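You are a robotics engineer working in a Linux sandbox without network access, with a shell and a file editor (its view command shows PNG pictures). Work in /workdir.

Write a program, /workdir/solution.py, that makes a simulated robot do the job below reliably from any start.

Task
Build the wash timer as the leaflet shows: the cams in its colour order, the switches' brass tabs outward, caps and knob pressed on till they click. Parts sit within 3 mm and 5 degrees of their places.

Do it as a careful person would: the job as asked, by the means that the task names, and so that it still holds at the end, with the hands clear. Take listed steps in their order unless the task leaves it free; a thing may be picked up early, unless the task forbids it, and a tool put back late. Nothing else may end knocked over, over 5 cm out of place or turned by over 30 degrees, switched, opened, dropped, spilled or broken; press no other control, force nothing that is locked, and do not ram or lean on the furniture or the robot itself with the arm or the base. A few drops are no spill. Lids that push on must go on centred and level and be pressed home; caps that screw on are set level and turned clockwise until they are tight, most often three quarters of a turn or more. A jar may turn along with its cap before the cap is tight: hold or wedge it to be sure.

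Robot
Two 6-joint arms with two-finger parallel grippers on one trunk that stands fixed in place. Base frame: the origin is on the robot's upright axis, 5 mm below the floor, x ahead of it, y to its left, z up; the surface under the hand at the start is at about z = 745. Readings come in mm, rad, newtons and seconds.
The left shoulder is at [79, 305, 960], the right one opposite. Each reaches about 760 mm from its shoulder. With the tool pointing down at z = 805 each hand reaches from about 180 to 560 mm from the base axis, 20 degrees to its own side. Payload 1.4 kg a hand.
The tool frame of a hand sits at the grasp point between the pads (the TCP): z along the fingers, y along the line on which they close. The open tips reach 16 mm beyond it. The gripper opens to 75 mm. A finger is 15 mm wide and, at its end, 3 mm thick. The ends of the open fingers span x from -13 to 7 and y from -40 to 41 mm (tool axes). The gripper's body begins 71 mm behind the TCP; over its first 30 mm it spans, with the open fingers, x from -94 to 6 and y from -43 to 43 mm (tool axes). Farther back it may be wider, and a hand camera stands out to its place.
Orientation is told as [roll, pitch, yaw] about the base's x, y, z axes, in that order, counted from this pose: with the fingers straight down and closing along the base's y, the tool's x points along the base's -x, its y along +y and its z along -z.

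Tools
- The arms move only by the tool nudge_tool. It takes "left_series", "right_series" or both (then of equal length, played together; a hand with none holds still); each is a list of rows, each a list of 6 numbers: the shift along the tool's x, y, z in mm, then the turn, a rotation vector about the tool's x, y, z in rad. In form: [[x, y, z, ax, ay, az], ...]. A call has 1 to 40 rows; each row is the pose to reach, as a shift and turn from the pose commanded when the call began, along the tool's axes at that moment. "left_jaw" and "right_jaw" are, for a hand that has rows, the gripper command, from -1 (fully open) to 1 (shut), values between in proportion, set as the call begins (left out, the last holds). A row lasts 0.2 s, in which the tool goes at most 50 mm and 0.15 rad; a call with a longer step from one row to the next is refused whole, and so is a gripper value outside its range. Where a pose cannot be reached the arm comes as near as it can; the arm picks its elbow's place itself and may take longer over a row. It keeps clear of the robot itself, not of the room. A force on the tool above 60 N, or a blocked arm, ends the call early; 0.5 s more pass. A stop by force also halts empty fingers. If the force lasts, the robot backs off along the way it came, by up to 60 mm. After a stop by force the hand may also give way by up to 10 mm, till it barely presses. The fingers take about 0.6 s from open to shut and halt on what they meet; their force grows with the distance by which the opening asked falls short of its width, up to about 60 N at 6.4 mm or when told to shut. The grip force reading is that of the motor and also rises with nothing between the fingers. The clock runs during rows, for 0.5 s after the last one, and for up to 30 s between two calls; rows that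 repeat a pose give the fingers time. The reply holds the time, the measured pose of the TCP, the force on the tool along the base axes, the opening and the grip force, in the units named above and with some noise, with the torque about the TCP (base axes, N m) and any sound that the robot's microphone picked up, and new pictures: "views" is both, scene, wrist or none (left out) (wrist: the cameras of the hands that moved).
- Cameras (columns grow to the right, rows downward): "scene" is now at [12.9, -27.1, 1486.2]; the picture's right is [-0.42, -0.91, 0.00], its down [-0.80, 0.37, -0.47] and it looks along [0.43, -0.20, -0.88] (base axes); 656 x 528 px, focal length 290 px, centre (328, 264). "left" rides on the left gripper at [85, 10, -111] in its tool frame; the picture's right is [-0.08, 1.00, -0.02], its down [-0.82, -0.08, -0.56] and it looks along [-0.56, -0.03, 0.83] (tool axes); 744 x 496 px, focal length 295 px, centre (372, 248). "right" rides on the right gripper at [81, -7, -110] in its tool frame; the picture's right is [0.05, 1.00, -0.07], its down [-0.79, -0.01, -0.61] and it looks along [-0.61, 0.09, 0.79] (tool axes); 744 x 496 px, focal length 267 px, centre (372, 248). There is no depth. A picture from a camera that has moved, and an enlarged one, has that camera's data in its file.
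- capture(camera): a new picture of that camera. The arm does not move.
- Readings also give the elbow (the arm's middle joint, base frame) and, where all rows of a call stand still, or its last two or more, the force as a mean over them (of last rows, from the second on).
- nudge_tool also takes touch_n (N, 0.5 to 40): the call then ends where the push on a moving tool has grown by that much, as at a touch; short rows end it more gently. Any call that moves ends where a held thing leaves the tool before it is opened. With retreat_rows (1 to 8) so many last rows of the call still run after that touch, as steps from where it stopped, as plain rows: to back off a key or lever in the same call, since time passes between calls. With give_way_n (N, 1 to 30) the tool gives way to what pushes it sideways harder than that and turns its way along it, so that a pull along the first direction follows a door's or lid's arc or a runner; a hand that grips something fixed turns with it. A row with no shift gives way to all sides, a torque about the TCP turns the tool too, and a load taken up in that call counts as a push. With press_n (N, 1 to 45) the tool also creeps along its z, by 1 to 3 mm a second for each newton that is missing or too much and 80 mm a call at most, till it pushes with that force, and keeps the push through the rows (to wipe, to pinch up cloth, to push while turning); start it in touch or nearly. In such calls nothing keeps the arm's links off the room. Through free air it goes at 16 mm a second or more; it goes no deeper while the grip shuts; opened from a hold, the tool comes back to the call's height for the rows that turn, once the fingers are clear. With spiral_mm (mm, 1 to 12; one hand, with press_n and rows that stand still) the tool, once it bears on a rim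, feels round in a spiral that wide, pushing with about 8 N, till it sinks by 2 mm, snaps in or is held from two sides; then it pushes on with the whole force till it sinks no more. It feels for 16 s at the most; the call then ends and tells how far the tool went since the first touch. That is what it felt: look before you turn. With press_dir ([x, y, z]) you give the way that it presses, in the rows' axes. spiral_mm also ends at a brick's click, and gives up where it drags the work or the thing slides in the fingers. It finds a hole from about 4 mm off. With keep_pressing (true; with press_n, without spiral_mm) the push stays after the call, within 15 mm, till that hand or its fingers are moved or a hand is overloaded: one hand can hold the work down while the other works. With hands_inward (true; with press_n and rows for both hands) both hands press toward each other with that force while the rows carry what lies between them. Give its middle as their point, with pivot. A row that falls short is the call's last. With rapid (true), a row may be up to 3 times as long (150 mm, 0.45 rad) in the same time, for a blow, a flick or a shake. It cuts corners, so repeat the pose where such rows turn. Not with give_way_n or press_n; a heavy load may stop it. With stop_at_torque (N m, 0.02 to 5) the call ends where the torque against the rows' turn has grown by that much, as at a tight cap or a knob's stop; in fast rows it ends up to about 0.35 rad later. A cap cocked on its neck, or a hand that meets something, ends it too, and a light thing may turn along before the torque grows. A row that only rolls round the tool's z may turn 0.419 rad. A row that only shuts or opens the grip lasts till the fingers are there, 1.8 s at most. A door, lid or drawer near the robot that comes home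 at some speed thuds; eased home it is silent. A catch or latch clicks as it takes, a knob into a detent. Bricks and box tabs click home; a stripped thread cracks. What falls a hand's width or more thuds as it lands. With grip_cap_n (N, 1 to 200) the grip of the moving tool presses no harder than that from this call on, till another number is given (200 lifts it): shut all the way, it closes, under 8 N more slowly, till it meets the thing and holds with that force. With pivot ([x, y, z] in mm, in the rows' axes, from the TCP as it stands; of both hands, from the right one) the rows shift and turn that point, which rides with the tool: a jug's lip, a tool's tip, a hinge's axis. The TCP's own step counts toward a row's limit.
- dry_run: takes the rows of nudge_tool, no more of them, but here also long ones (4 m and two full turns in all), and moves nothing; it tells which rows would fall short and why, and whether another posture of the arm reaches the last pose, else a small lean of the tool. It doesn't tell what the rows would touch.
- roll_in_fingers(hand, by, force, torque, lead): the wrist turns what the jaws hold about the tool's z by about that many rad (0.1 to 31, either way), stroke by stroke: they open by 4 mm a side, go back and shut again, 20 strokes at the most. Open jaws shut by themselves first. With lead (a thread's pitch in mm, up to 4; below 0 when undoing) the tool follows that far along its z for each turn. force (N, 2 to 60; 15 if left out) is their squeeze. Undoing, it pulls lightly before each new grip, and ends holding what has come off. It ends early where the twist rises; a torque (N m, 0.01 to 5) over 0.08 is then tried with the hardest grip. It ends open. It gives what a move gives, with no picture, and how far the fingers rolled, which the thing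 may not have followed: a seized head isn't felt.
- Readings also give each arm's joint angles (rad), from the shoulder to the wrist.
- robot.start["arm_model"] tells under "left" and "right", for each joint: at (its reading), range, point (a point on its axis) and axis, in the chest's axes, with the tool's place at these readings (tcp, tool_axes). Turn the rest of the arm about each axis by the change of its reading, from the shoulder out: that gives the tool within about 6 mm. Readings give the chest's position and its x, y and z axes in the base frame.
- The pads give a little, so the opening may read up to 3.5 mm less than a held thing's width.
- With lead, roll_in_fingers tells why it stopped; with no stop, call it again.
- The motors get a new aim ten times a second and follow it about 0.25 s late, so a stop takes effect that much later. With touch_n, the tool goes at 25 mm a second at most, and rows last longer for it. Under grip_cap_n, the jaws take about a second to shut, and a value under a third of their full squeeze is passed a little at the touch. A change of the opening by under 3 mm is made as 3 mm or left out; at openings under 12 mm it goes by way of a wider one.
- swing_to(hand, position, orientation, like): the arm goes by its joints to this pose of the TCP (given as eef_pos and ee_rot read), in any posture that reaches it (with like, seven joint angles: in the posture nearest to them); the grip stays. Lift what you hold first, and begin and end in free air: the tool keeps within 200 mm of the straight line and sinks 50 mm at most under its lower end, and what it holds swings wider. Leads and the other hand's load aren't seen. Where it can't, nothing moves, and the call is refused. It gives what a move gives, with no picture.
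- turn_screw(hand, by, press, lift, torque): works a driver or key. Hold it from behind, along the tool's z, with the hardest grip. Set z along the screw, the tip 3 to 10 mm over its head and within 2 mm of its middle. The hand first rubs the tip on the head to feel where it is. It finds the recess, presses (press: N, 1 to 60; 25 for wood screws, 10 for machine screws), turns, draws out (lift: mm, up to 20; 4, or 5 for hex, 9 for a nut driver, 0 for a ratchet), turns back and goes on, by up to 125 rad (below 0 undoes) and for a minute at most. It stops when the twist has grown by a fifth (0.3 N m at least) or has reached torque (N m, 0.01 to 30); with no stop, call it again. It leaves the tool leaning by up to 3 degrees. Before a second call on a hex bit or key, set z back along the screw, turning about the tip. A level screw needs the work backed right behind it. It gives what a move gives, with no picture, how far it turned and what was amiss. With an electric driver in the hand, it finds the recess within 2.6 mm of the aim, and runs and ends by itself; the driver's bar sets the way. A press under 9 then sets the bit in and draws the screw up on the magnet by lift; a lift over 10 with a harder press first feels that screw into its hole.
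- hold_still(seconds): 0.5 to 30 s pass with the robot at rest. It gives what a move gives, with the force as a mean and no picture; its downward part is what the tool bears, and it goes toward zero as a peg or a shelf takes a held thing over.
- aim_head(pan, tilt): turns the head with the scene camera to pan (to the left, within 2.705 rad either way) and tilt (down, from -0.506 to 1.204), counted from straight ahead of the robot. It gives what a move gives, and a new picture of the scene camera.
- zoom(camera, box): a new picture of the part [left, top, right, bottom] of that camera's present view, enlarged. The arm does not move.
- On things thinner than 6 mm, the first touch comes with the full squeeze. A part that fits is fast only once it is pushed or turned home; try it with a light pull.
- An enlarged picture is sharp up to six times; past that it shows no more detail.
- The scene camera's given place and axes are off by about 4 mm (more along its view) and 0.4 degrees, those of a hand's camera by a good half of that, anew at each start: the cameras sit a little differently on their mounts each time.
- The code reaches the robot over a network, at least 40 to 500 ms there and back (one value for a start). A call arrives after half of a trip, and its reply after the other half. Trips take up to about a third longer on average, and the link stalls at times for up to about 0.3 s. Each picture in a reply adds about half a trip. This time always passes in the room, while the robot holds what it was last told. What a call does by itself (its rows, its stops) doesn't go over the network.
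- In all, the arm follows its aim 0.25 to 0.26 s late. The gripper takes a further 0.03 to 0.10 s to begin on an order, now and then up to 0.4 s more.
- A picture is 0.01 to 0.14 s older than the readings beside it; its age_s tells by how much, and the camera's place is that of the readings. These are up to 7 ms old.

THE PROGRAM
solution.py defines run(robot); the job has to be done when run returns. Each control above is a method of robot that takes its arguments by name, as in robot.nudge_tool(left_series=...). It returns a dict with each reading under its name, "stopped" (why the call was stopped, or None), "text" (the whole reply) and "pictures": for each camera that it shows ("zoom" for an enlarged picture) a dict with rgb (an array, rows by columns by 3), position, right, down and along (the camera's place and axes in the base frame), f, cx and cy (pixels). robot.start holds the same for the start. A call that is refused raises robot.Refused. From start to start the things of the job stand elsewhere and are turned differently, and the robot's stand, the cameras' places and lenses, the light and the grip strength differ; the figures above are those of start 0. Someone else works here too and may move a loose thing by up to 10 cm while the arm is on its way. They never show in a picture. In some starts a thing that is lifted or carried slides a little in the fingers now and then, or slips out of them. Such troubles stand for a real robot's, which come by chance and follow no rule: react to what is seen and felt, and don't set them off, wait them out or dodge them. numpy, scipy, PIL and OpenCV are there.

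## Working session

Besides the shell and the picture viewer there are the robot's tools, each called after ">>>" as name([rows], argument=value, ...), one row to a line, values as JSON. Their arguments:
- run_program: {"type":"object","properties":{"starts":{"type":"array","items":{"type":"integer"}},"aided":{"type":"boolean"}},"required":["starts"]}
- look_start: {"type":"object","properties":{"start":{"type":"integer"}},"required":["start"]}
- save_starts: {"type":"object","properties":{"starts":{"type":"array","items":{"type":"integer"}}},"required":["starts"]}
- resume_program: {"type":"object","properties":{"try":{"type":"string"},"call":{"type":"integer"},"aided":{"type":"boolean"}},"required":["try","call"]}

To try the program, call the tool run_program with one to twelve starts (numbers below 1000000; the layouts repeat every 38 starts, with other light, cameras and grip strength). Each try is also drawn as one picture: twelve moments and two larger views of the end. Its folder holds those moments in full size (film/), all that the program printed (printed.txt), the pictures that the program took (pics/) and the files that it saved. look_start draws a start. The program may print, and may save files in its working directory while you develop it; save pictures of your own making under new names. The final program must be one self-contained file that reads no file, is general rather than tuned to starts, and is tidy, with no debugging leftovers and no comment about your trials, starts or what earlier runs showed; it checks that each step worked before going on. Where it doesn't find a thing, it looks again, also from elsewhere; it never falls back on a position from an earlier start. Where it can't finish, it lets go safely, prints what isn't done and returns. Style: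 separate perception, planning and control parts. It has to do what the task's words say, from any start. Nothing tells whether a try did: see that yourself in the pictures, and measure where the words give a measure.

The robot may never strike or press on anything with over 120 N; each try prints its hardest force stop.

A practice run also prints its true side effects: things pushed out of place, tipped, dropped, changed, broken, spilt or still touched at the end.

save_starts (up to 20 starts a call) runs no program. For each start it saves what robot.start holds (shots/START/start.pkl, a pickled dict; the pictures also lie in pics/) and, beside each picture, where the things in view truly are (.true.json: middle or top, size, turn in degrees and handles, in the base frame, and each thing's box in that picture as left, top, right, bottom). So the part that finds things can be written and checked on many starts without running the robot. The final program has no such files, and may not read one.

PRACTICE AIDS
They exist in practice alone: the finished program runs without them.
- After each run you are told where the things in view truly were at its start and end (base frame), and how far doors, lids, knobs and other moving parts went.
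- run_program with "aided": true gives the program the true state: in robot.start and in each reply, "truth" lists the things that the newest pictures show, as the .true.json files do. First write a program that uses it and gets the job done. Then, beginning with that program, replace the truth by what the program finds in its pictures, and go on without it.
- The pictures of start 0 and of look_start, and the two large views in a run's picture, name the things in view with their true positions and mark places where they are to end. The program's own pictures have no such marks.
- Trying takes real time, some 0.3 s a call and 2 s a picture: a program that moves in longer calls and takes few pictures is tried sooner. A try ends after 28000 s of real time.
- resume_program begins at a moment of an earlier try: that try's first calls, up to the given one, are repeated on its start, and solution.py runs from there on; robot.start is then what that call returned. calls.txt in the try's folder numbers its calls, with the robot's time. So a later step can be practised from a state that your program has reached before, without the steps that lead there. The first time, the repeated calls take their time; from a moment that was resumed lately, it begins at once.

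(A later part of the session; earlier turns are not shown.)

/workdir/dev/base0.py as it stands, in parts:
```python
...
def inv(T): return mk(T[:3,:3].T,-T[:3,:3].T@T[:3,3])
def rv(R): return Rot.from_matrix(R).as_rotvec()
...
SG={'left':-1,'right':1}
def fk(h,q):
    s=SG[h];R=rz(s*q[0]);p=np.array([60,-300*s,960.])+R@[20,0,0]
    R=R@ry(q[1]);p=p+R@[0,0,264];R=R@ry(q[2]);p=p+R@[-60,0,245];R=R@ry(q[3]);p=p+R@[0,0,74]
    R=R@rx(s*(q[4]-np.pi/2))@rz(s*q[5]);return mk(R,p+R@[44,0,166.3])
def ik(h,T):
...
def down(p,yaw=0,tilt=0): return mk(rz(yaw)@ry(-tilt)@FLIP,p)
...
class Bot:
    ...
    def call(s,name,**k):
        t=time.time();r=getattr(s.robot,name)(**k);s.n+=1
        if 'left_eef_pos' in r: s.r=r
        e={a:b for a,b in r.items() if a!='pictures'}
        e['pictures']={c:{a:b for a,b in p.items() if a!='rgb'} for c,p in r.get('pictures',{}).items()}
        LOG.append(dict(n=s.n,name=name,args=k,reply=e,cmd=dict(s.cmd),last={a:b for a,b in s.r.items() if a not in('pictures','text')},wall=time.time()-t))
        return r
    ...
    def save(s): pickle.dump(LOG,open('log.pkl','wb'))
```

>>> run_program(starts=[0], aided=true)

```text
start 0: the program ran to its end; ended at 75 s after 87 calls; force stops 0; side effects: none; picture: runs/003_start0/film.png
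truly, at the start (base frame, mm): timer gearbox middle [458.0, -226.0, 807.0], turned 47.0 degrees; ratchet wheel middle [677.0, 88.0, 753.0], turned 178.0 degrees; red cam middle [613.0, 57.0, 753.0], turned 32.0 degrees; switch block middle [403.0, -457.0, 753.0], turned 124.0 degrees; white cam middle [446.0, 233.0, 749.0], turned 111.0 degrees; switch block middle [248.0, -575.0, 749.0], turned -176.0 degrees; blue cam middle [506.0, 147.0, 753.0], turned -30.0 degrees; switch block middle [363.0, -586.0, 753.0], turned -62.0 degrees; yellow cam middle [469.0, -23.0, 753.0], turned -53.0 degrees; switch block middle [502.0, -497.0, 753.0], turned 80.0 degrees; green cam middle [689.0, 169.0, 749.0], turned -102.0 degrees; switch block middle [303.0, -426.0, 749.0], turned 70.0 degrees; orange cam middle [398.0, 42.0, 749.0], turned 108.0 degrees; switch block middle [436.0, -536.0, 753.0], turned 166.0 degrees; pillar middle [493.0, -420.0, 778.0], turned -87.0 degrees; pillar middle [461.0, -432.0, 778.0], turned 164.0 degrees
truly, at the end (base frame, mm): timer gearbox middle [458.0, -226.0, 807.0], turned 47.0 degrees; ratchet wheel middle [677.0, 88.0, 753.0], turned 178.0 degrees; red cam middle [613.0, 57.0, 753.0], turned 32.0 degrees; switch block middle [403.0, -457.0, 753.0], turned 124.0 degrees; white cam middle [446.0, 233.0, 749.0], turned 111.0 degrees; switch block middle [248.0, -575.0, 749.0], turned -176.0 degrees; blue cam middle [506.0, 147.0, 753.0], turned -30.0 degrees; switch block middle [363.0, -586.0, 753.0], turned -62.0 degrees; yellow cam middle [469.0, -23.0, 753.0], turned -53.0 degrees; switch block middle [502.0, -497.0, 753.0], turned 80.0 degrees; green cam middle [689.0, 169.0, 749.0], turned -102.0 degrees; switch block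 middle [303.0, -426.0, 749.0], turned 70.0 degrees; orange cam middle [398.0, 42.0, 749.0], turned 108.0 degrees; switch block middle [436.0, -536.0, 753.0], turned 166.0 degrees; pillar middle [493.0, -420.0, 778.0], turned -87.0 degrees; pillar middle [461.0, -432.0, 778.0], turned 164.0 degrees
.38 -0.52 -1.21] F [9.4, 1.0, 0.8] w 75.1 
79  t 68.7 pos [399.7, -224.9, 909.0] err [-0.3  1.1 -6. ] [ 0.25  1.72 -1.49] dq [-0.25  1.75 -0.92  0.8  -0.59  1.24] F [9.2, 1.8, 0.5] w 75.1 
81  t 70.3 pos [357.0, -199.3, 866.4] err [-3.   0.7 -3.6] [-0.07  2.01  0.67] dq [-0.08  1.31 -0.93  1.47 -0.84 -0.48] F [6.9, 1.4, 0.4] w 75.1 
84  t 73.2 pos [397.4, -302.5, 915.3] err [-2.6 -2.5  0.3] [-0.81 -0.8  -0.98] dq [-0.13 -1.35  1.75 -1.2   0.81  0.84] F [-8.1, 0.1, -1.8] w 75.1 
86  t 75.0 pos [484.4, -150.3, 916.7] err [ 4.4 -0.3  1.7] [ 0.13 -1.72  0.8 ] dq [ 0.01 -1.21  1.6  -2.07  0.4  -0.8 ] F [-12.8, -3.5, -3.5] w 75.1 
[('dry_run', 0.17), ('nudge_tool', 0.54), ('nudge_tool', 1.91), ('nudge_tool', 0.9), ('capture', 0.74), ('zoom', 0.76), ('zoom', 0.58), ('nudge_tool', 0.67), ('nudge_tool', 0.56), ('nudge_tool', 0.58), ('nudge_tool', 0.52), ('nudge_tool', 0.54), ('nudge_tool', 0.56), ('nudge_tool', 0.57), ('nudge_tool', 0.8), ('nudge_tool', 0.51), ('nudge_tool', 0.54), ('nudge_tool', 0.52), ('nudge_tool', 0.53), ('nudge_tool', 0.61), ('nudge_tool', 0.55), ('nudge_tool', 0.78), ('nudge_tool', 0.57), ('nudge_tool', 0.57), ('nudge_tool', 0.57), ('nudge_tool', 0.55), ('nudge_tool', 0.57), ('nudge_tool', 0.65), ('nudge_tool', 0.74), ('nudge_tool', 0.56), ('nudge_tool', 0.56), ('nudge_tool', 0.57), ('nudge_tool', 0.57), ('nudge_tool', 0.67), ('nudge_tool', 0.59), ('nudge_tool', 0.77), ('nudge_tool', 0.61), ('nudge_tool', 0.53), ('nudge_tool', 0.55), ('nudge_tool', 0.53), ('nudge_tool',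 0.52), ('nudge_tool', 0.59), ('nudge_tool', 0.79), ('nudge_tool', 0.55), ('nudge_tool', 0.56), ('nudge_tool', 0.58), ('nudge_tool', 0.59), ('nudge_tool', 0.61), ('nudge_tool', 0.6), ('nudge_tool', 0.75), ('nudge_tool', 0.54), ('nudge_tool', 0.54), ('nudge_tool', 0.54), ('nudge_tool', 0.55), ('nudge_tool', 0.56), ('nudge_tool', 0.51), ('nudge_tool', 0.77), ('nudge_tool', 0.53), ('nudge_tool', 0.55), ('nudge_tool', 0.56), ('nudge_tool', 0.58), ('nudge_tool', 0.57), ('nudge_tool', 0.6), ('nudge_tool', 0.79), ('nudge_tool', 0.53), ('nudge_tool', 0.54), ('nudge_tool', 0.56), ('nudge_tool', 0.55), ('nudge_tool', 0.54), ('nudge_tool', 0.53), ('nudge_tool', 1.82), ('capture', 0.7), ('nudge_tool', 1.75), ('capture', 0.66), ('nudge_tool', 3.47), ('capture', 0.75), ('nudge_tool', 1.63), ('capture', 0.61), ('nudge_tool', 2.51), ('capture', 0.84), ('nudge_tool', 1.16), ('capture', 0.77), ('nudge_tool', 1.09), ('nudge_tool', 0.99), ('capture', 0.79), ('nudge_tool', 1.3), ('capture', 0.98)]
```

```bash
cd /workdir; cat runs/*/printed.txt | tail -n 105 | cut -c1-400
```

```text
{'position': array([  12.9,  -27.1, 1486.2]), 'right': array([-0.4185, -0.9082,  0.    ]), 'down': array([-0.8021,  0.3696, -0.4691]), 'along': array([ 0.426 , -0.1963, -0.8832]), 'f': 2041.3, 'cx': 771.5, 'cy': 1049.0, 'age_s': 0.019} (528, 656, 3)
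{'position': array([  12.9,  -27.1, 1486.2]), 'right': array([-0.4185, -0.9082,  0.    ]), 'down': array([-0.8021,  0.3696, -0.4691]), 'along': array([ 0.426 , -0.1963, -0.8832]), 'f': 2187.1, 'cx': 312.9, 'cy': 1161.6, 'age_s': 0.034} (528, 656, 3)
{'position': array([  12.9,  -27.1, 1486.2]), 'right': array([-0.4185, -0.9082,  0.    ]), 'down': array([-0.8021,  0.3696, -0.4691]), 'along': array([ 0.426 , -0.1963, -0.8832]), 'f': 1902.1, 'cx': 314.9, 'cy': 487.0, 'age_s': 0.027} (528, 656, 3)
{'position': array([  12.9,  -27.1, 1486.2]), 'right': array([-0.4185, -0.9082,  0.    ]), 'down': array([-0.8021,  0.3696, -0.4691]), 'along': array([ 0.426 , -0.1963, -0.8832]), 'f': 1331.3, 'cx': -82.9, 'cy': 500.5, 'age_s': 0.016} (528, 656, 3)
{'position': array([  12.9,  -27.1, 1486.2]), 'right': array([-0.4185, -0.9082,  0.    ]), 'down': array([-0.8021,  0.3696, -0.4691]), 'along': array([ 0.426 , -0.1963, -0.8832]), 'f': 1275.8, 'cx': 803.2, 'cy': 303.6, 'age_s': 0.028} (528, 656, 3)
4.40 times; it has an f, cx and cy of its own
{'stopped': None, 'text': 'right hand would fall short: row 2 (row 2: joint 4 at its end (1 is at the shoulder); short by 387.0 mm and 0.0 rad; no clear posture reaches the last pose from here)', 'right hand would fall short': 'row 2 (row 2: joint 4 at its end (1 is at the shoulder); short by 387.0 mm and 0.0 rad; no clear posture reaches the last pose from here)', 'pictures': {}}
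time: 0.8
left_eef_pos: [307.1, 374.2, 975.8]
left_ee_rot: [0.002, 0.024, 0.012]
left_contact_force: [-0.3, -0.4, -0.2]
left_mean force: [0.21, 0.09, -0.22]
left_wrist_torque: [0.0, -0.01, 0.0]
left_gripper_width: 75.1
left_finger_force: 0.1
left_joint angles: [-0.248, 0.129, 0.0, 1.709, 1.326, 1.58, -0.236]
left_elbow: [112.1, 313.1, 1222.0]
right_eef_pos: [181.4, -524.0, 974.9]
right_ee_rot: [-0.007, 0.011, -0.012]
right_contact_force: [-0.7, -0.4, 0.2]
right_mean force: [0.14, 0.14, 0.43]
right_wrist_torque: [0.0, 0.0, 0.02]
right_gripper_width: 75.1
right_finger_force: 0.1
right_joint angles: [-0.929, 0.026, 0.0, 1.82, 1.295, 1.585, -0.916]
right_elbow: [76.0, -322.0, 1224.0]
right joints allow a turn about the tool's z of: [3.142, -1.047]
chest position: [-0.0, 0.0, 960.1]
chest axes: [[1.0, 0.0, 0.0], [0.0, 1.0, 0.0], [0.0, 0.0, 1.0]]
head pan, tilt: [-0.431, 1.082]
2  t 0.8 pos [181.4, -524.0, 974.9] err [-0.1 -0.1  0. ] [0. 0. 0.] dq [-0.03  0.   -0.   -0.    0.   -0.03] F [-0.7, -0.4, 0.2] w 75.1 
3  t 3.4 pos [442.9, -226.2, 930.0] err [ 2.9 -0.2  0. ] [ 0.82 -1.59  1.39] dq [-0.17 -1.12  1.56 -2.14 -0.56 -1.55] F [-7.9, -0.7, -1.8] w 75.1 
4 hold t 4.8 pos [438.3, -225.6, 930.6] err [-1.7  0.4  0.6] [ 0.63 -0.63  0.69] dq [-0.04 -1.22  1.73 -1.24 -0.52 -0.73] F [-10.1, -2.1, -2.9] w 75.1 
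8 ax0 1 t 5.9 pos [439.6, -225.4, 932.1] err [-1.4  0.6  2.1] [ 0.69 -0.91  0.69] dq [-0.03 -1.47  1.75 -1.3  -0.53 -0.71] F [-9.9, -1.6, -2.9] w 75.1 
9 ax0 1 t 6.6 pos [441.3, -225.4, 933.6] err [-0.7  0.6  3.6] [ 0.69 -1.03  0.69] dq [-0.03 -1.42  1.31 -1.03 -0.52 -0.72] F [-10.7, -2.5, -2.1] w 75.1 
10 ax0 1 t 7.4 pos [440.8, -225.5, 933.7] err [-2.2  0.5  3.7] [ 0.69 -0.8   0.69] dq [-0.03 -1.57  1.58 -0.91 -0.55 -0.72] F [-11.7, -2.3, -3.4] w 75.1 
11 ax0 1 t 8.2 pos [442.3, -225.2, 933.5] err [-1.7  0.8  3.5] [ 0.69 -0.8   0.58] dq [-0.01 -1.43  1.41 -0.88 -0.55 -0.58] F [-10.8, -1.9, -3.3] w 75.1 
12 ax0 1 t 8.9 pos [443.1, -225.6, 933.6] err [-1.9  0.4  3.6] [ 0.69 -0.8   0.58] dq [-0.06 -1.51  1.52 -0.91 -0.55 -0.63] F [-11.1, -1.8, -3.3] w 75.1 
13 ax0 1 t 9.7 pos [444.2, -225.1, 933.8] err [-1.8  0.9  3.8] [ 0.69 -0.91  0.58] dq [ 0.01 -1.59  1.6  -1.02 -0.53 -0.56] F [-11.3, -2.7, -3.4] w 75.1 
14 ax0 -1 t 10.4 pos [444.1, -225.0, 933.9] err [-0.9  1.   3.9] [ 0.69 -0.91  0.58] dq [ 0.   -1.34  1.16 -0.83 -0.53 -0.57] F [-7.2, -1.4, -1.1] w 75.1 
15 ax0 -1 t 11.2 pos [444.2, -224.6, 934.0] err [0.2 1.4 4. ] [ 0.69 -0.91  0.69] dq [ 0.04 -1.01  0.6  -0.6  -0.53 -0.65] F [-5.5, -0.7, -1.1] w 75.1 
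16 ax0 -1 t 12.0 pos [444.2, -224.6, 934.0] err [1.2 1.4 4. ] [ 0.69 -0.91  0.69] dq [ 0.02 -0.74  0.16 -0.43 -0.53 -0.67] F [-5.0, -0.7, -1.0] w 75.1 
17 ax0 -1 t 12.8 pos [444.3, -224.6, 934.1] err [2.3 1.4 4.1] [ 0.69 -1.03  0.69] dq [ 0.   -0.58 -0.16 -0.39 -0.51 -0.69] F [-0.2, 0.9, 0.2] w 75.1 
18 ax0 -1 t 13.5 pos [444.3, -224.1, 933.9] err [3.3 1.9 3.9] [ 0.69 -1.03  0.69] dq [ 0.04 -0.28 -0.59 -0.25 -0.51 -0.64] F [2.0, -0.4, 1.8] w 75.1 
19 ax0 -1 t 14.3 pos [443.4, -224.5, 933.3] err [3.4 1.5 3.3] [ 0.69 -0.8   0.69] dq [-0.02 -0.02 -0.85 -0.03 -0.55 -0.71] F [4.2, 0.7, 2.5] w 75.1 
20 ax0 -1 t 15.2 pos [441.0, -224.8, 931.0] err [2.  1.2 1. ] [ 0.63 -0.23  0.69] dq [-0.05  0.24 -0.65  0.09 -0.59 -0.73] F [6.0, 1.2, 1.7] w 75.1 
21 ax0 -1 t 15.9 pos [438.8, -225.1, 929.0] err [ 0.8  0.9 -1. ] [0.51 0.29 0.57] dq [-0.06  0.5  -0.53  0.23 -0.56 -0.63] F [6.6, 1.4, 2.5] w 75.1 
22 ax0 -1 t 16.7 pos [436.4, -225.8, 926.5] err [-0.6  0.2 -3.5] [0.4  0.8  0.57] dq [-0.11  0.7  -0.19  0.22 -0.53 -0.68] F [8.0, 0.3, 2.7] w 75.1 
23 ax0 -1 t 17.4 pos [436.5, -225.9, 926.6] err [ 0.5  0.1 -3.4] [0.4  0.8  0.57] dq [-0.14  0.98 -0.67  0.42 -0.53 -0.72] F [8.5, 2.7, 2.4] w 75.1 
24 ax0 -1 t 18.2 pos [434.8, -225.7, 924.2] err [-0.2  0.3 -5.8] [0.28 1.32 0.57] dq [-0.09  1.41 -0.72  0.56 -0.5  -0.67] F [8.8, 1.5, 2.0] w 75.1 
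25 ax0 -1 t 19.0 pos [433.8, -225.8, 923.2] err [-0.2  0.2 -6.8] [0.28 1.38 0.57] dq [-0.11  1.48 -0.58  0.42 -0.51 -0.68] F [11.2, 2.2, 2.1] w 75.1 
26 ax0 2 t 19.7 pos [433.8, -226.0, 923.2] err [-2.2  0.  -6.8] [0.28 1.38 0.57] dq [-0.09  0.95  0.26  0.1  -0.51 -0.66] F [6.7, 0.7, 0.5] w 75.1 
27 ax0 2 t 20.5 pos [433.6, -226.2, 923.1] err [-4.4 -0.2 -6.9] [0.28 1.49 0.57] dq [-0.07  0.49  1.05 -0.12 -0.52 -0.65] F [0.8, 0.6, -0.9] w 75.1 
28 ax0 2 t 21.4 pos [433.7, -226.2, 923.2] err [-6.3 -0.2 -6.8] [0.28 1.49 0.57] dq [-0.03 -0.01  1.84 -0.41 -0.52 -0.6 ] F [-6.2, -1.2, -3.3] w 75.1 
29 ax1 1 t 22.1 pos [435.2, -225.3, 924.3] err [-4.8 -0.3 -5.7] [0.4  1.09 0.57] dq [-0.09 -0.1   1.66 -0.55 -0.57 -0.67] F [-5.7, -1.5, -1.9] w 75.1 
30 ax1 1 t 22.9 pos [435.4, -224.8, 924.5] err [-4.6 -0.8 -5.5] [0.4  1.09 0.51] dq [-0.17 -0.08  1.57 -0.49 -0.57 -0.69] F [-3.0, -1.5, -1.7] w 75.1 
31 ax1 1 t 23.7 pos [435.3, -224.7, 924.5] err [-4.7 -1.7 -5.5] [0.4  1.09 0.51] dq [-0.28 -0.15  1.69 -0.53 -0.58 -0.8 ] F [-3.5, -0.4, -1.2] w 75.1 
32 ax1 1 t 24.4 pos [435.2, -224.5, 924.5] err [-4.8 -2.5 -5.5] [0.4  1.09 0.28] dq [-0.41 -0.22  1.81 -0.58 -0.58 -0.7 ] F [-5.6, -1.1, -2.5] w 75.1 
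33 ax1 1 t 25.2 pos [435.6, -223.6, 924.9] err [-4.4 -2.6 -5.1] [0.4  1.03 0.28] dq [-0.43 -0.19  1.66 -0.52 -0.57 -0.72] F [-6.0, -2.6, -3.8] w 75.1 
34 ax1 1 t 26.1 pos [437.4, -222.7, 926.2] err [-2.6 -2.7 -3.8] [0.51 0.57 0.23] dq [-0.5  -0.27  1.4  -0.66 -0.61 -0.73] F [-6.5, -2.4, -3.4] w 75.1 
35 ax1 -1 t 26.8 pos [437.6, -222.8, 926.2] err [-2.4 -1.8 -3.8] [0.51 0.57 0.23] dq [-0.39 -0.17  1.24 -0.6  -0.61 -0.62] F [-4.6, -2.0, -2.8] w 75.1 
36 ax1 -1 t 27.6 pos [437.6, -222.8, 926.2] err [-2.4 -0.8 -3.8] [0.51 0.57 0.23] dq [-0.26 -0.12  1.16 -0.57 -0.61 -0.49] F [-4.3, -1.5, -2.3] w 75.1 
37 ax1 -1 t 28.4 pos [437.4, -223.2, 926.4] err [-2.6 -0.2 -3.6] [0.51 0.57 0.23] dq [-0.18 -0.14  1.15 -0.53 -0.61 -0.41] F [-4.1, -1.2, -2.3] w 75.1 
38 ax1 -1 t 29.1 pos [437.7, -223.3, 926.4] err [-2.3  0.7 -3.6] [0.52 0.52 0.11] dq [-0.07 -0.09  1.05 -0.55 -0.6  -0.19] F [-0.3, -0.1, -0.7] w 75.1 
39 ax1 -1 t 29.9 pos [437.7, -224.2, 926.3] err [-2.3  0.8 -3.7] [0.52 0.57 0.11] dq [-0.06 -0.02  0.97 -0.48 -0.61 -0.18] F [-2.7, -0.9, -2.5] w 75.1 
40 ax1 -1 t 30.6 pos [437.8, -224.6, 926.3] err [-2.2  1.4 -3.7] [ 0.52  0.63 -0.  ] dq [-0.    0.1   0.8  -0.36 -0.62 -0.  ] F [-2.0, 0.0, -2.2] w 75.1 
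41 ax1 -1 t 31.4 pos [437.8, -224.7, 926.3] err [-2.2  2.3 -3.7] [ 0.52  0.63 -0.  ] dq [ 0.11  0.14  0.73 -0.34 -0.62  0.11] F [-1.7, -0.5, -3.0] w 75.1 
42 ax1 -1 t 32.2 pos [437.8, -225.0, 926.4] err [-2.2  3.  -3.6] [ 0.52  0.52 -0.  ] dq [ 0.21  0.04  0.84 -0.47 -0.6   0.21] F [-0.4, -0.4, -1.8] w 75.1 
43 ax1 -1 t 33.0 pos [437.9, -225.1, 926.4] err [-2.1  3.9 -3.6] [ 0.52  0.52 -0.  ] dq [ 0.33  0.11  0.74 -0.42 -0.6   0.33] F [0.7, 1.7, -0.7] w 75.1 
44 ax1 -1 t 33.7 pos [438.0, -226.0, 926.4] err [-2.   4.  -3.6] [ 0.4   0.52 -0.17] dq [ 0.37  0.15  0.66 -0.38 -0.48  0.54] F [-0.7, 1.4, -1.2] w 75.1 
45 ax1 -1 t 34.5 pos [438.4, -226.9, 926.4] err [-1.6  4.1 -3.6] [ 0.52  0.51 -0.29] dq [ 0.31  0.23  0.53 -0.35 -0.6   0.6 ] F [0.9, 1.9, 0.0] w 75.1 
46 ax1 -1 t 35.2 pos [438.4, -227.2, 926.5] err [-1.6  4.8 -3.5] [ 0.4   0.52 -0.17] dq [ 0.46  0.29  0.42 -0.27 -0.48  0.63] F [2.2, 0.9, 0.7] w 75.1 
47 ax1 2 t 36.0 pos [438.2, -227.1, 926.5] err [-1.8  2.9 -3.5] [ 0.4   0.57 -0.17] dq [ 0.21  0.22  0.54 -0.26 -0.49  0.39] F [-1.8, 0.2, -0.6] w 75.1 
48 ax1 2 t 36.8 pos [438.0, -226.6, 926.4] err [-2.   1.4 -3.6] [ 0.4   0.57 -0.17] dq [ 0.02  0.1   0.76 -0.36 -0.49  0.19] F [-4.5, -1.2, -3.1] w 75.1 
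49 ax1 2 t 37.5 pos [438.0, -226.0, 926.2] err [-2.   0.  -3.8] [ 0.52  0.57 -0.12] dq [-0.2   0.02  0.94 -0.48 -0.61 -0.09] F [-4.1, -1.1, -2.6] w 75.1 
50 ax2 1 t 38.3 pos [438.3, -225.6, 927.1] err [-1.7  0.4 -3.9] [ 0.52  0.52 -0.  ] dq [-0.14  0.05  0.9  -0.53 -0.6  -0.14] F [-7.0, -2.2, -3.2] w 75.1 
51 ax2 1 t 39.1 pos [438.4, -225.6, 927.2] err [-1.6  0.4 -4.8] [ 0.52  0.52 -0.  ] dq [-0.14  0.08  1.06 -0.71 -0.6  -0.14] F [-4.7, -0.9, -3.0] w 75.1 
52 ax2 1 t 39.8 pos [437.7, -225.5, 927.3] err [-2.3  0.5 -5.7] [ 0.4   0.63 -0.  ] dq [-0.08  0.04  1.34 -0.83 -0.5  -0.08] F [-5.3, -1.0, -3.4] w 75.1 
53 ax2 1 t 40.6 pos [437.4, -225.5, 927.4] err [-2.6  0.5 -6.6] [ 0.4   0.69 -0.  ] dq [-0.07  0.02  1.58 -1.   -0.51 -0.07] F [-6.9, -0.7, -3.2] w 75.1 
54 ax2 1 t 41.4 pos [436.8, -225.6, 928.2] err [-3.2  0.4 -6.8] [ 0.4   0.69 -0.  ] dq [-0.07 -0.15  1.91 -1.15 -0.51 -0.07] F [-4.5, -1.5, -4.2] w 75.1 
55 ax2 1 t 42.1 pos [437.8, -225.7, 930.2] err [-2.2  0.3 -5.8] [ 0.4   0.63 -0.  ] dq [-0.1   0.04  1.36 -0.85 -0.5  -0.11] F [-5.5, -1.6, -3.0] w 75.1 
56 ax2 -1 t 42.9 pos [438.1, -225.7, 930.7] err [-1.9  0.3 -4.3] [ 0.52  0.52 -0.12] dq [-0.16 -0.03  1.12 -0.67 -0.6  -0.05] F [-3.6, -0.9, -2.4] w 75.1 
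57 ax2 -1 t 43.7 pos [438.3, -225.6, 930.6] err [-1.7  0.4 -3.4] [ 0.52  0.52 -0.  ] dq [-0.14  0.04  0.8  -0.42 -0.6  -0.14] F [-2.4, -0.5, -1.8] w 75.1 
58 ax2 -1 t 44.4 pos [438.3, -225.3, 930.2] err [-1.7  0.7 -2.8] [ 0.52  0.4  -0.  ] dq [-0.09 -0.07  0.83 -0.45 -0.58 -0.09] F [0.0, 0.7, -0.7] w 75.1 
59 ax2 -1 t 45.2 pos [438.3, -225.3, 930.2] err [-1.7  0.7 -1.8] [ 0.52  0.4  -0.  ] dq [-0.09 -0.07  0.6  -0.22 -0.58 -0.09] F [-1.2, -0.1, -0.3] w 75.1 
60 ax2 -1 t 46.0 pos [438.6, -225.0, 930.1] err [-1.4  1.  -0.9] [ 0.52  0.4  -0.  ] dq [-0.06  0.02  0.24  0.04 -0.58 -0.06] F [5.1, 0.6, 1.0] w 75.1 
61 ax2 -1 t 46.7 pos [438.6, -225.0, 930.1] err [-1.4  1.   0.1] [ 0.52  0.4  -0.  ] dq [-0.06  0.02  0.02  0.27 -0.58 -0.06] F [4.0, -0.7, 1.3] w 75.1 
62 ax2 -1 t 47.5 pos [439.3, -225.5, 930.2] err [-0.7  0.5  1.2] [ 0.52  0.17 -0.  ] dq [-0.13 -0.07 -0.12  0.28 -0.54 -0.13] F [6.0, 1.1, 3.7] w 75.1 
63 ax2 -1 t 48.3 pos [440.0, -225.5, 930.0] err [0.  0.5 2. ] [ 0.52  0.11 -0.12] dq [-0.15  0.04 -0.5   0.48 -0.53 -0.03] F [6.0, -0.3, 3.0] w 75.1 
64 ax2 -1 t 49.0 pos [439.9, -225.2, 928.8] err [-0.1  0.8  1.8] [ 0.52  0.11 -0.  ] dq [-0.1   0.03 -0.44  0.43 -0.53 -0.1 ] F [5.3, 0.6, 2.6] w 75.1 
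65 ax2 -1 t 49.8 pos [440.1, -225.0, 928.0] err [0.1 1.  2. ] [ 0.52  0.11 -0.  ] dq [-0.07  0.09 -0.58  0.52 -0.53 -0.07] F [5.9, 0.6, 2.4] w 75.1 
66 ax2 -1 t 50.6 pos [440.6, -224.8, 927.6] err [0.6 1.2 2.6] [ 0.57 -0.11  0.  ] dq [-0.07 -0.04 -0.55  0.37 -0.54 -0.07] F [5.9, 1.1, 2.9] w 75.1 
67 ax2 -1 t 51.3 pos [441.0, -224.8, 926.8] err [1.  1.2 2.8] [ 0.57 -0.23  0.  ] dq [-0.07 -0.06 -0.57  0.31 -0.53 -0.07] F [4.8, 1.4, 3.4] w 75.1 
68 ax2 2 t 52.1 pos [440.8, -225.0, 926.6] err [0.8 1.  0.6] [ 0.57 -0.11  0.  ] dq [-0.1   0.02 -0.18 -0.05 -0.55 -0.1 ] F [4.6, 1.2, 2.1] w 75.1 
69 ax2 2 t 52.9 pos [440.4, -225.3, 926.7] err [ 0.4  0.7 -1.3] [ 0.57 -0.   -0.11] dq [-0.15  0.03  0.25 -0.38 -0.56 -0.03] F [2.1, -0.4, 0.4] w 75.1 
70 ax2 2 t 53.6 pos [440.1, -225.5, 926.8] err [ 0.1  0.5 -3.2] [ 0.52 -0.   -0.11] dq [-0.14 -0.05  0.8  -0.85 -0.51 -0.03] F [0.2, -0.2, -0.8] w 75.1 
71  t 55.8 pos [454.3, -227.0, 922.2] err [-3.7 -1.   7.2] [ 0.61 -0.2  -1.55] dq [-0.35 -1.33  0.48  0.51 -0.54  1.2 ] F [-4.7, -2.3, -0.1] w 75.1 
73  t 58.2 pos [456.6, -227.8, 905.8] err [-1.4 -1.8 -9.2] [ 0.2   1.72 -1.37] dq [-0.5   1.67 -0.56  0.48 -0.69  0.86] F [8.6, 1.3, 0.6] w 75.1 
75  t 62.9 pos [456.4, -223.1, 907.1] err [-1.6  2.9 -7.9] [0.29 1.66 1.27] dq [ 0.32  1.8  -0.9   0.72 -0.44 -0.96] F [9.9, 0.5, 1.3] w 75.1 
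77  t 65.2 pos [456.1, -223.3, 907.2] err [-1.9  2.7 -7.8] [0.43 1.48 1.38] dq [ 0.18  1.54 -0.47  0.38 -0.52 -1.21] F [9.4, 1.0, 0.8] w 75.1 
79  t 68.7 pos [399.7, -224.9, 909.0] err [-0.3  1.1 -6. ] [ 0.25  1.72 -1.49] dq [-0.25  1.75 -0.92  0.8  -0.59  1.24] F [9.2, 1.8, 0.5] w 75.1 
81  t 70.3 pos [357.0, -199.3, 866.4] err [-3.   0.7 -3.6] [-0.07  2.01  0.67] dq [-0.08  1.31 -0.93  1.47 -0.84 -0.48] F [6.9, 1.4, 0.4] w 75.1 
84  t 73.2 pos [397.4, -302.5, 915.3] err [-2.6 -2.5  0.3] [-0.81 -0.8  -0.98] dq [-0.13 -1.35  1.75 -1.2   0.81  0.84] F [-8.1, 0.1, -1.8] w 75.1 
86  t 75.0 pos [484.4, -150.3, 916.7] err [ 4.4 -0.3  1.7] [ 0.13 -1.72  0.8 ] dq [ 0.01 -1.21  1.6  -2.07  0.4  -0.8 ] F [-12.8, -3.5, -3.5] w 75.1 
[('dry_run', 0.17), ('nudge_tool', 0.54), ('nudge_tool', 1.91), ('nudge_tool', 0.9), ('capture', 0.74), ('zoom', 0.76), ('zoom', 0.58), ('nudge_tool', 0.67), ('nudge_tool', 0.56), ('nudge_tool', 0.58), ('nudge_tool', 0.52), ('nudge_tool', 0.54), ('nudge_tool', 0.56), ('nudge_tool', 0.57), ('nudge_tool', 0.8), ('nudge_tool', 0.51), ('nudge_tool', 0.54), ('nudge_tool', 0.52), ('nudge_tool', 0.53), (
```

```bash
cd /workdir && ls runs/003_start0/pics | grep png | tr '\n' ' '; cat > dev/mont.py <<'EOF'
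import sys, numpy as np
from PIL import Image
def mont(ims,cols,out,scale=1.0):
    ims=[np.array(Image.open(f).convert('RGB')) if isinstance(f,str) else f for f in ims]
    H=max(i.shape[0] for i in ims);W=max(i.shape[1] for i in ims)
    rows=(len(ims)+cols-1)//cols
    M=np.zeros((rows*H,cols*W,3),np.uint8)
    for k,i in enumerate(ims):
        if i.ndim==2: i=np.dstack([i]*3)
        M[k//cols*H:k//cols*H+i.shape[0],k%cols*W:k%cols*W+i.shape[1]]=i
    im=Image.fromarray(M)
    if scale!=1: im=im.resize((int(im.width*scale),int(im.height*scale)),Image.LANCZOS)
    im.save(out)
if __name__=='__main__':
    mont(sys.argv[3:],int(sys.argv[1]),'tmp/m.png',float(sys.argv[2]))
EOF
cd runs/003_start0/pics; ls *.png | tail -n +4 | head -6 | sed 's#^#runs/003_start0/pics/#' > /tmp/l; cd /workdir; python3 dev/mont.py 2 1 $(cat /tmp/l)
```

```text
000_left.png 000_right.png 000_scene.png 005_right.png 006_zoom.png 007_zoom.png 082_right.png 084_right.png 087_right.png 089_right.png 092_right.png 094_right.png 097_right.png 100_right.png 
```

View /workdir/tmp/m.png

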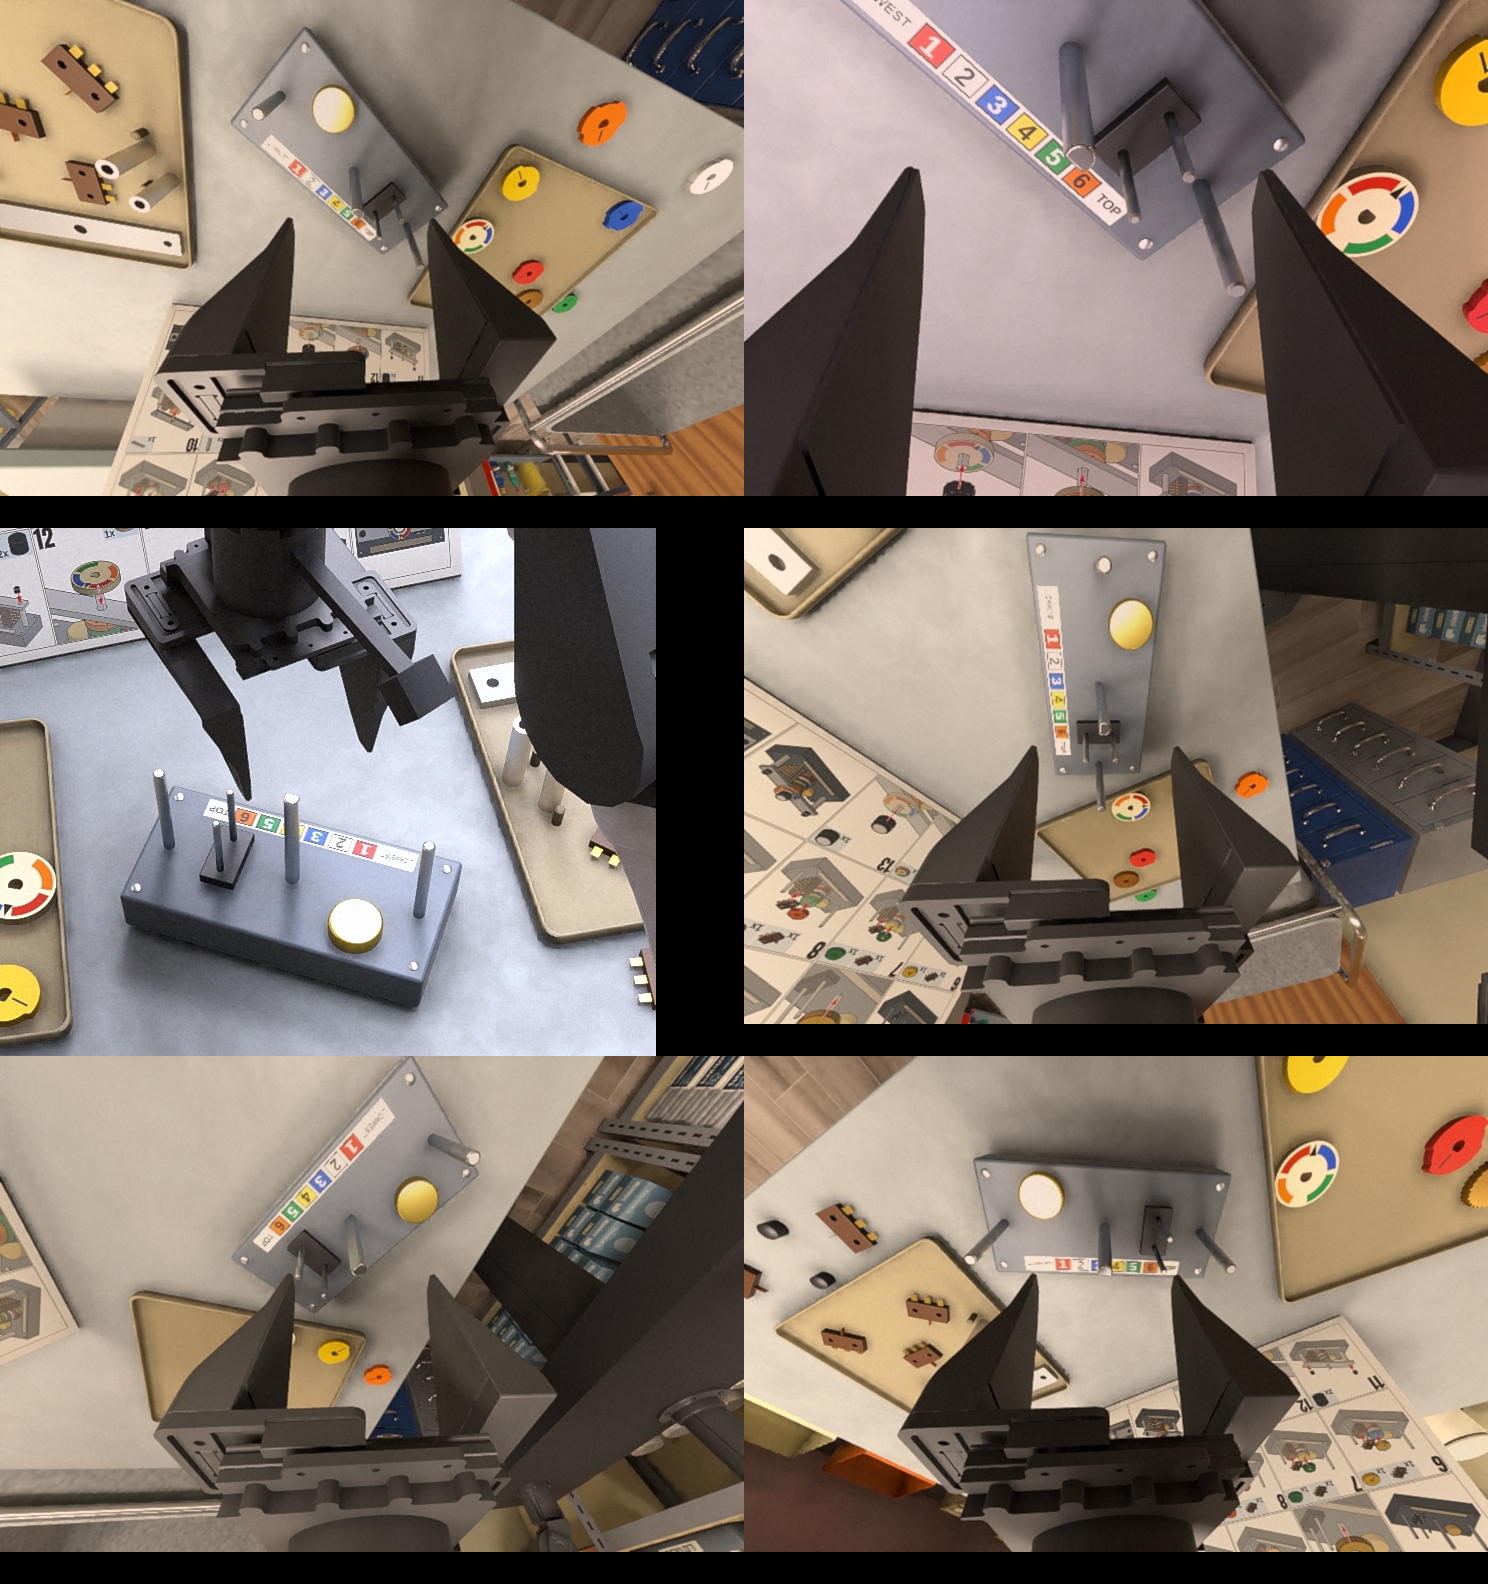

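```bash
cd /workdir && cat > dev/e2.py <<'EOF'
def proj(p,X):
    d=np.asarray(X,float)-p['position'];z=d@p['along']
    return np.stack([p['cx']+p['f']*(d@p['right'])/z,p['cy']+p['f']*(d@p['down'])/z],-1)
def jline(b,goal,**k):
    rows={};N=0
    q0={h:ik(h,b.cmd[h]) for h in goal}
    N=max(int(np.ceil(np.abs(goal[h]-q0[h]).sum()/.11)) for h in goal)
    for h in goal:
        C=inv(b.cmd[h]);rr=[]
        for i in range(1,N+1):
            T=fk(h,q0[h]+(goal[h]-q0[h])*i/N);D=C@T;rr.append([float(x) for x in (*D[:3,3],*rv(D[:3,:3]))])
        rows[h+'_series']=rr;b.cmd[h]=T
    return b.call('nudge_tool',**rows,**k)
def zoom_at(b,p,X,half):
    c=proj(p,X);s=half*p['f']/((np.array(X)-p['position'])@p['along'])
    return b.call('zoom',camera='scene',box=[float(v) for v in (c[0]-s,c[1]-s*.805,c[0]+s,c[1]+s*.805)])
def run(robot):
    b=Bot(robot)
    try:
        jline(b,{h:ik(h,down([50,-560*SG[h],1000],-1.6*SG[h])) for h in SG})
        r=b.call('capture',camera='scene');p=r['pictures']['scene']
        tr=r['truth'];print(len(tr))
        g=[t for t in tr if 'gear' in t['name']][0]
        zoom_at(b,p,g['centre'],150)
        c=np.mean([t['centre'] for t in tr if 'cam' in t['name'] or 'ratch' in t['name']],0);zoom_at(b,p,c,230)
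        c=np.mean([t['centre'] for t in tr if 'switch' in t['name'] or 'pill' in t['name']],0);zoom_at(b,p,c,200)
        v=np.array(g['centre'][:2]);v=v/np.linalg.norm(v)
        zoom_at(b,p,np.array(g['centre'])+[v[0]*330,v[1]*330,100],260)
        print(b.r['text'] if 0 else '')
    finally: b.save()
EOF
cat dev/base0.py dev/e2.py > solution.py
```

```text
(no output)
```

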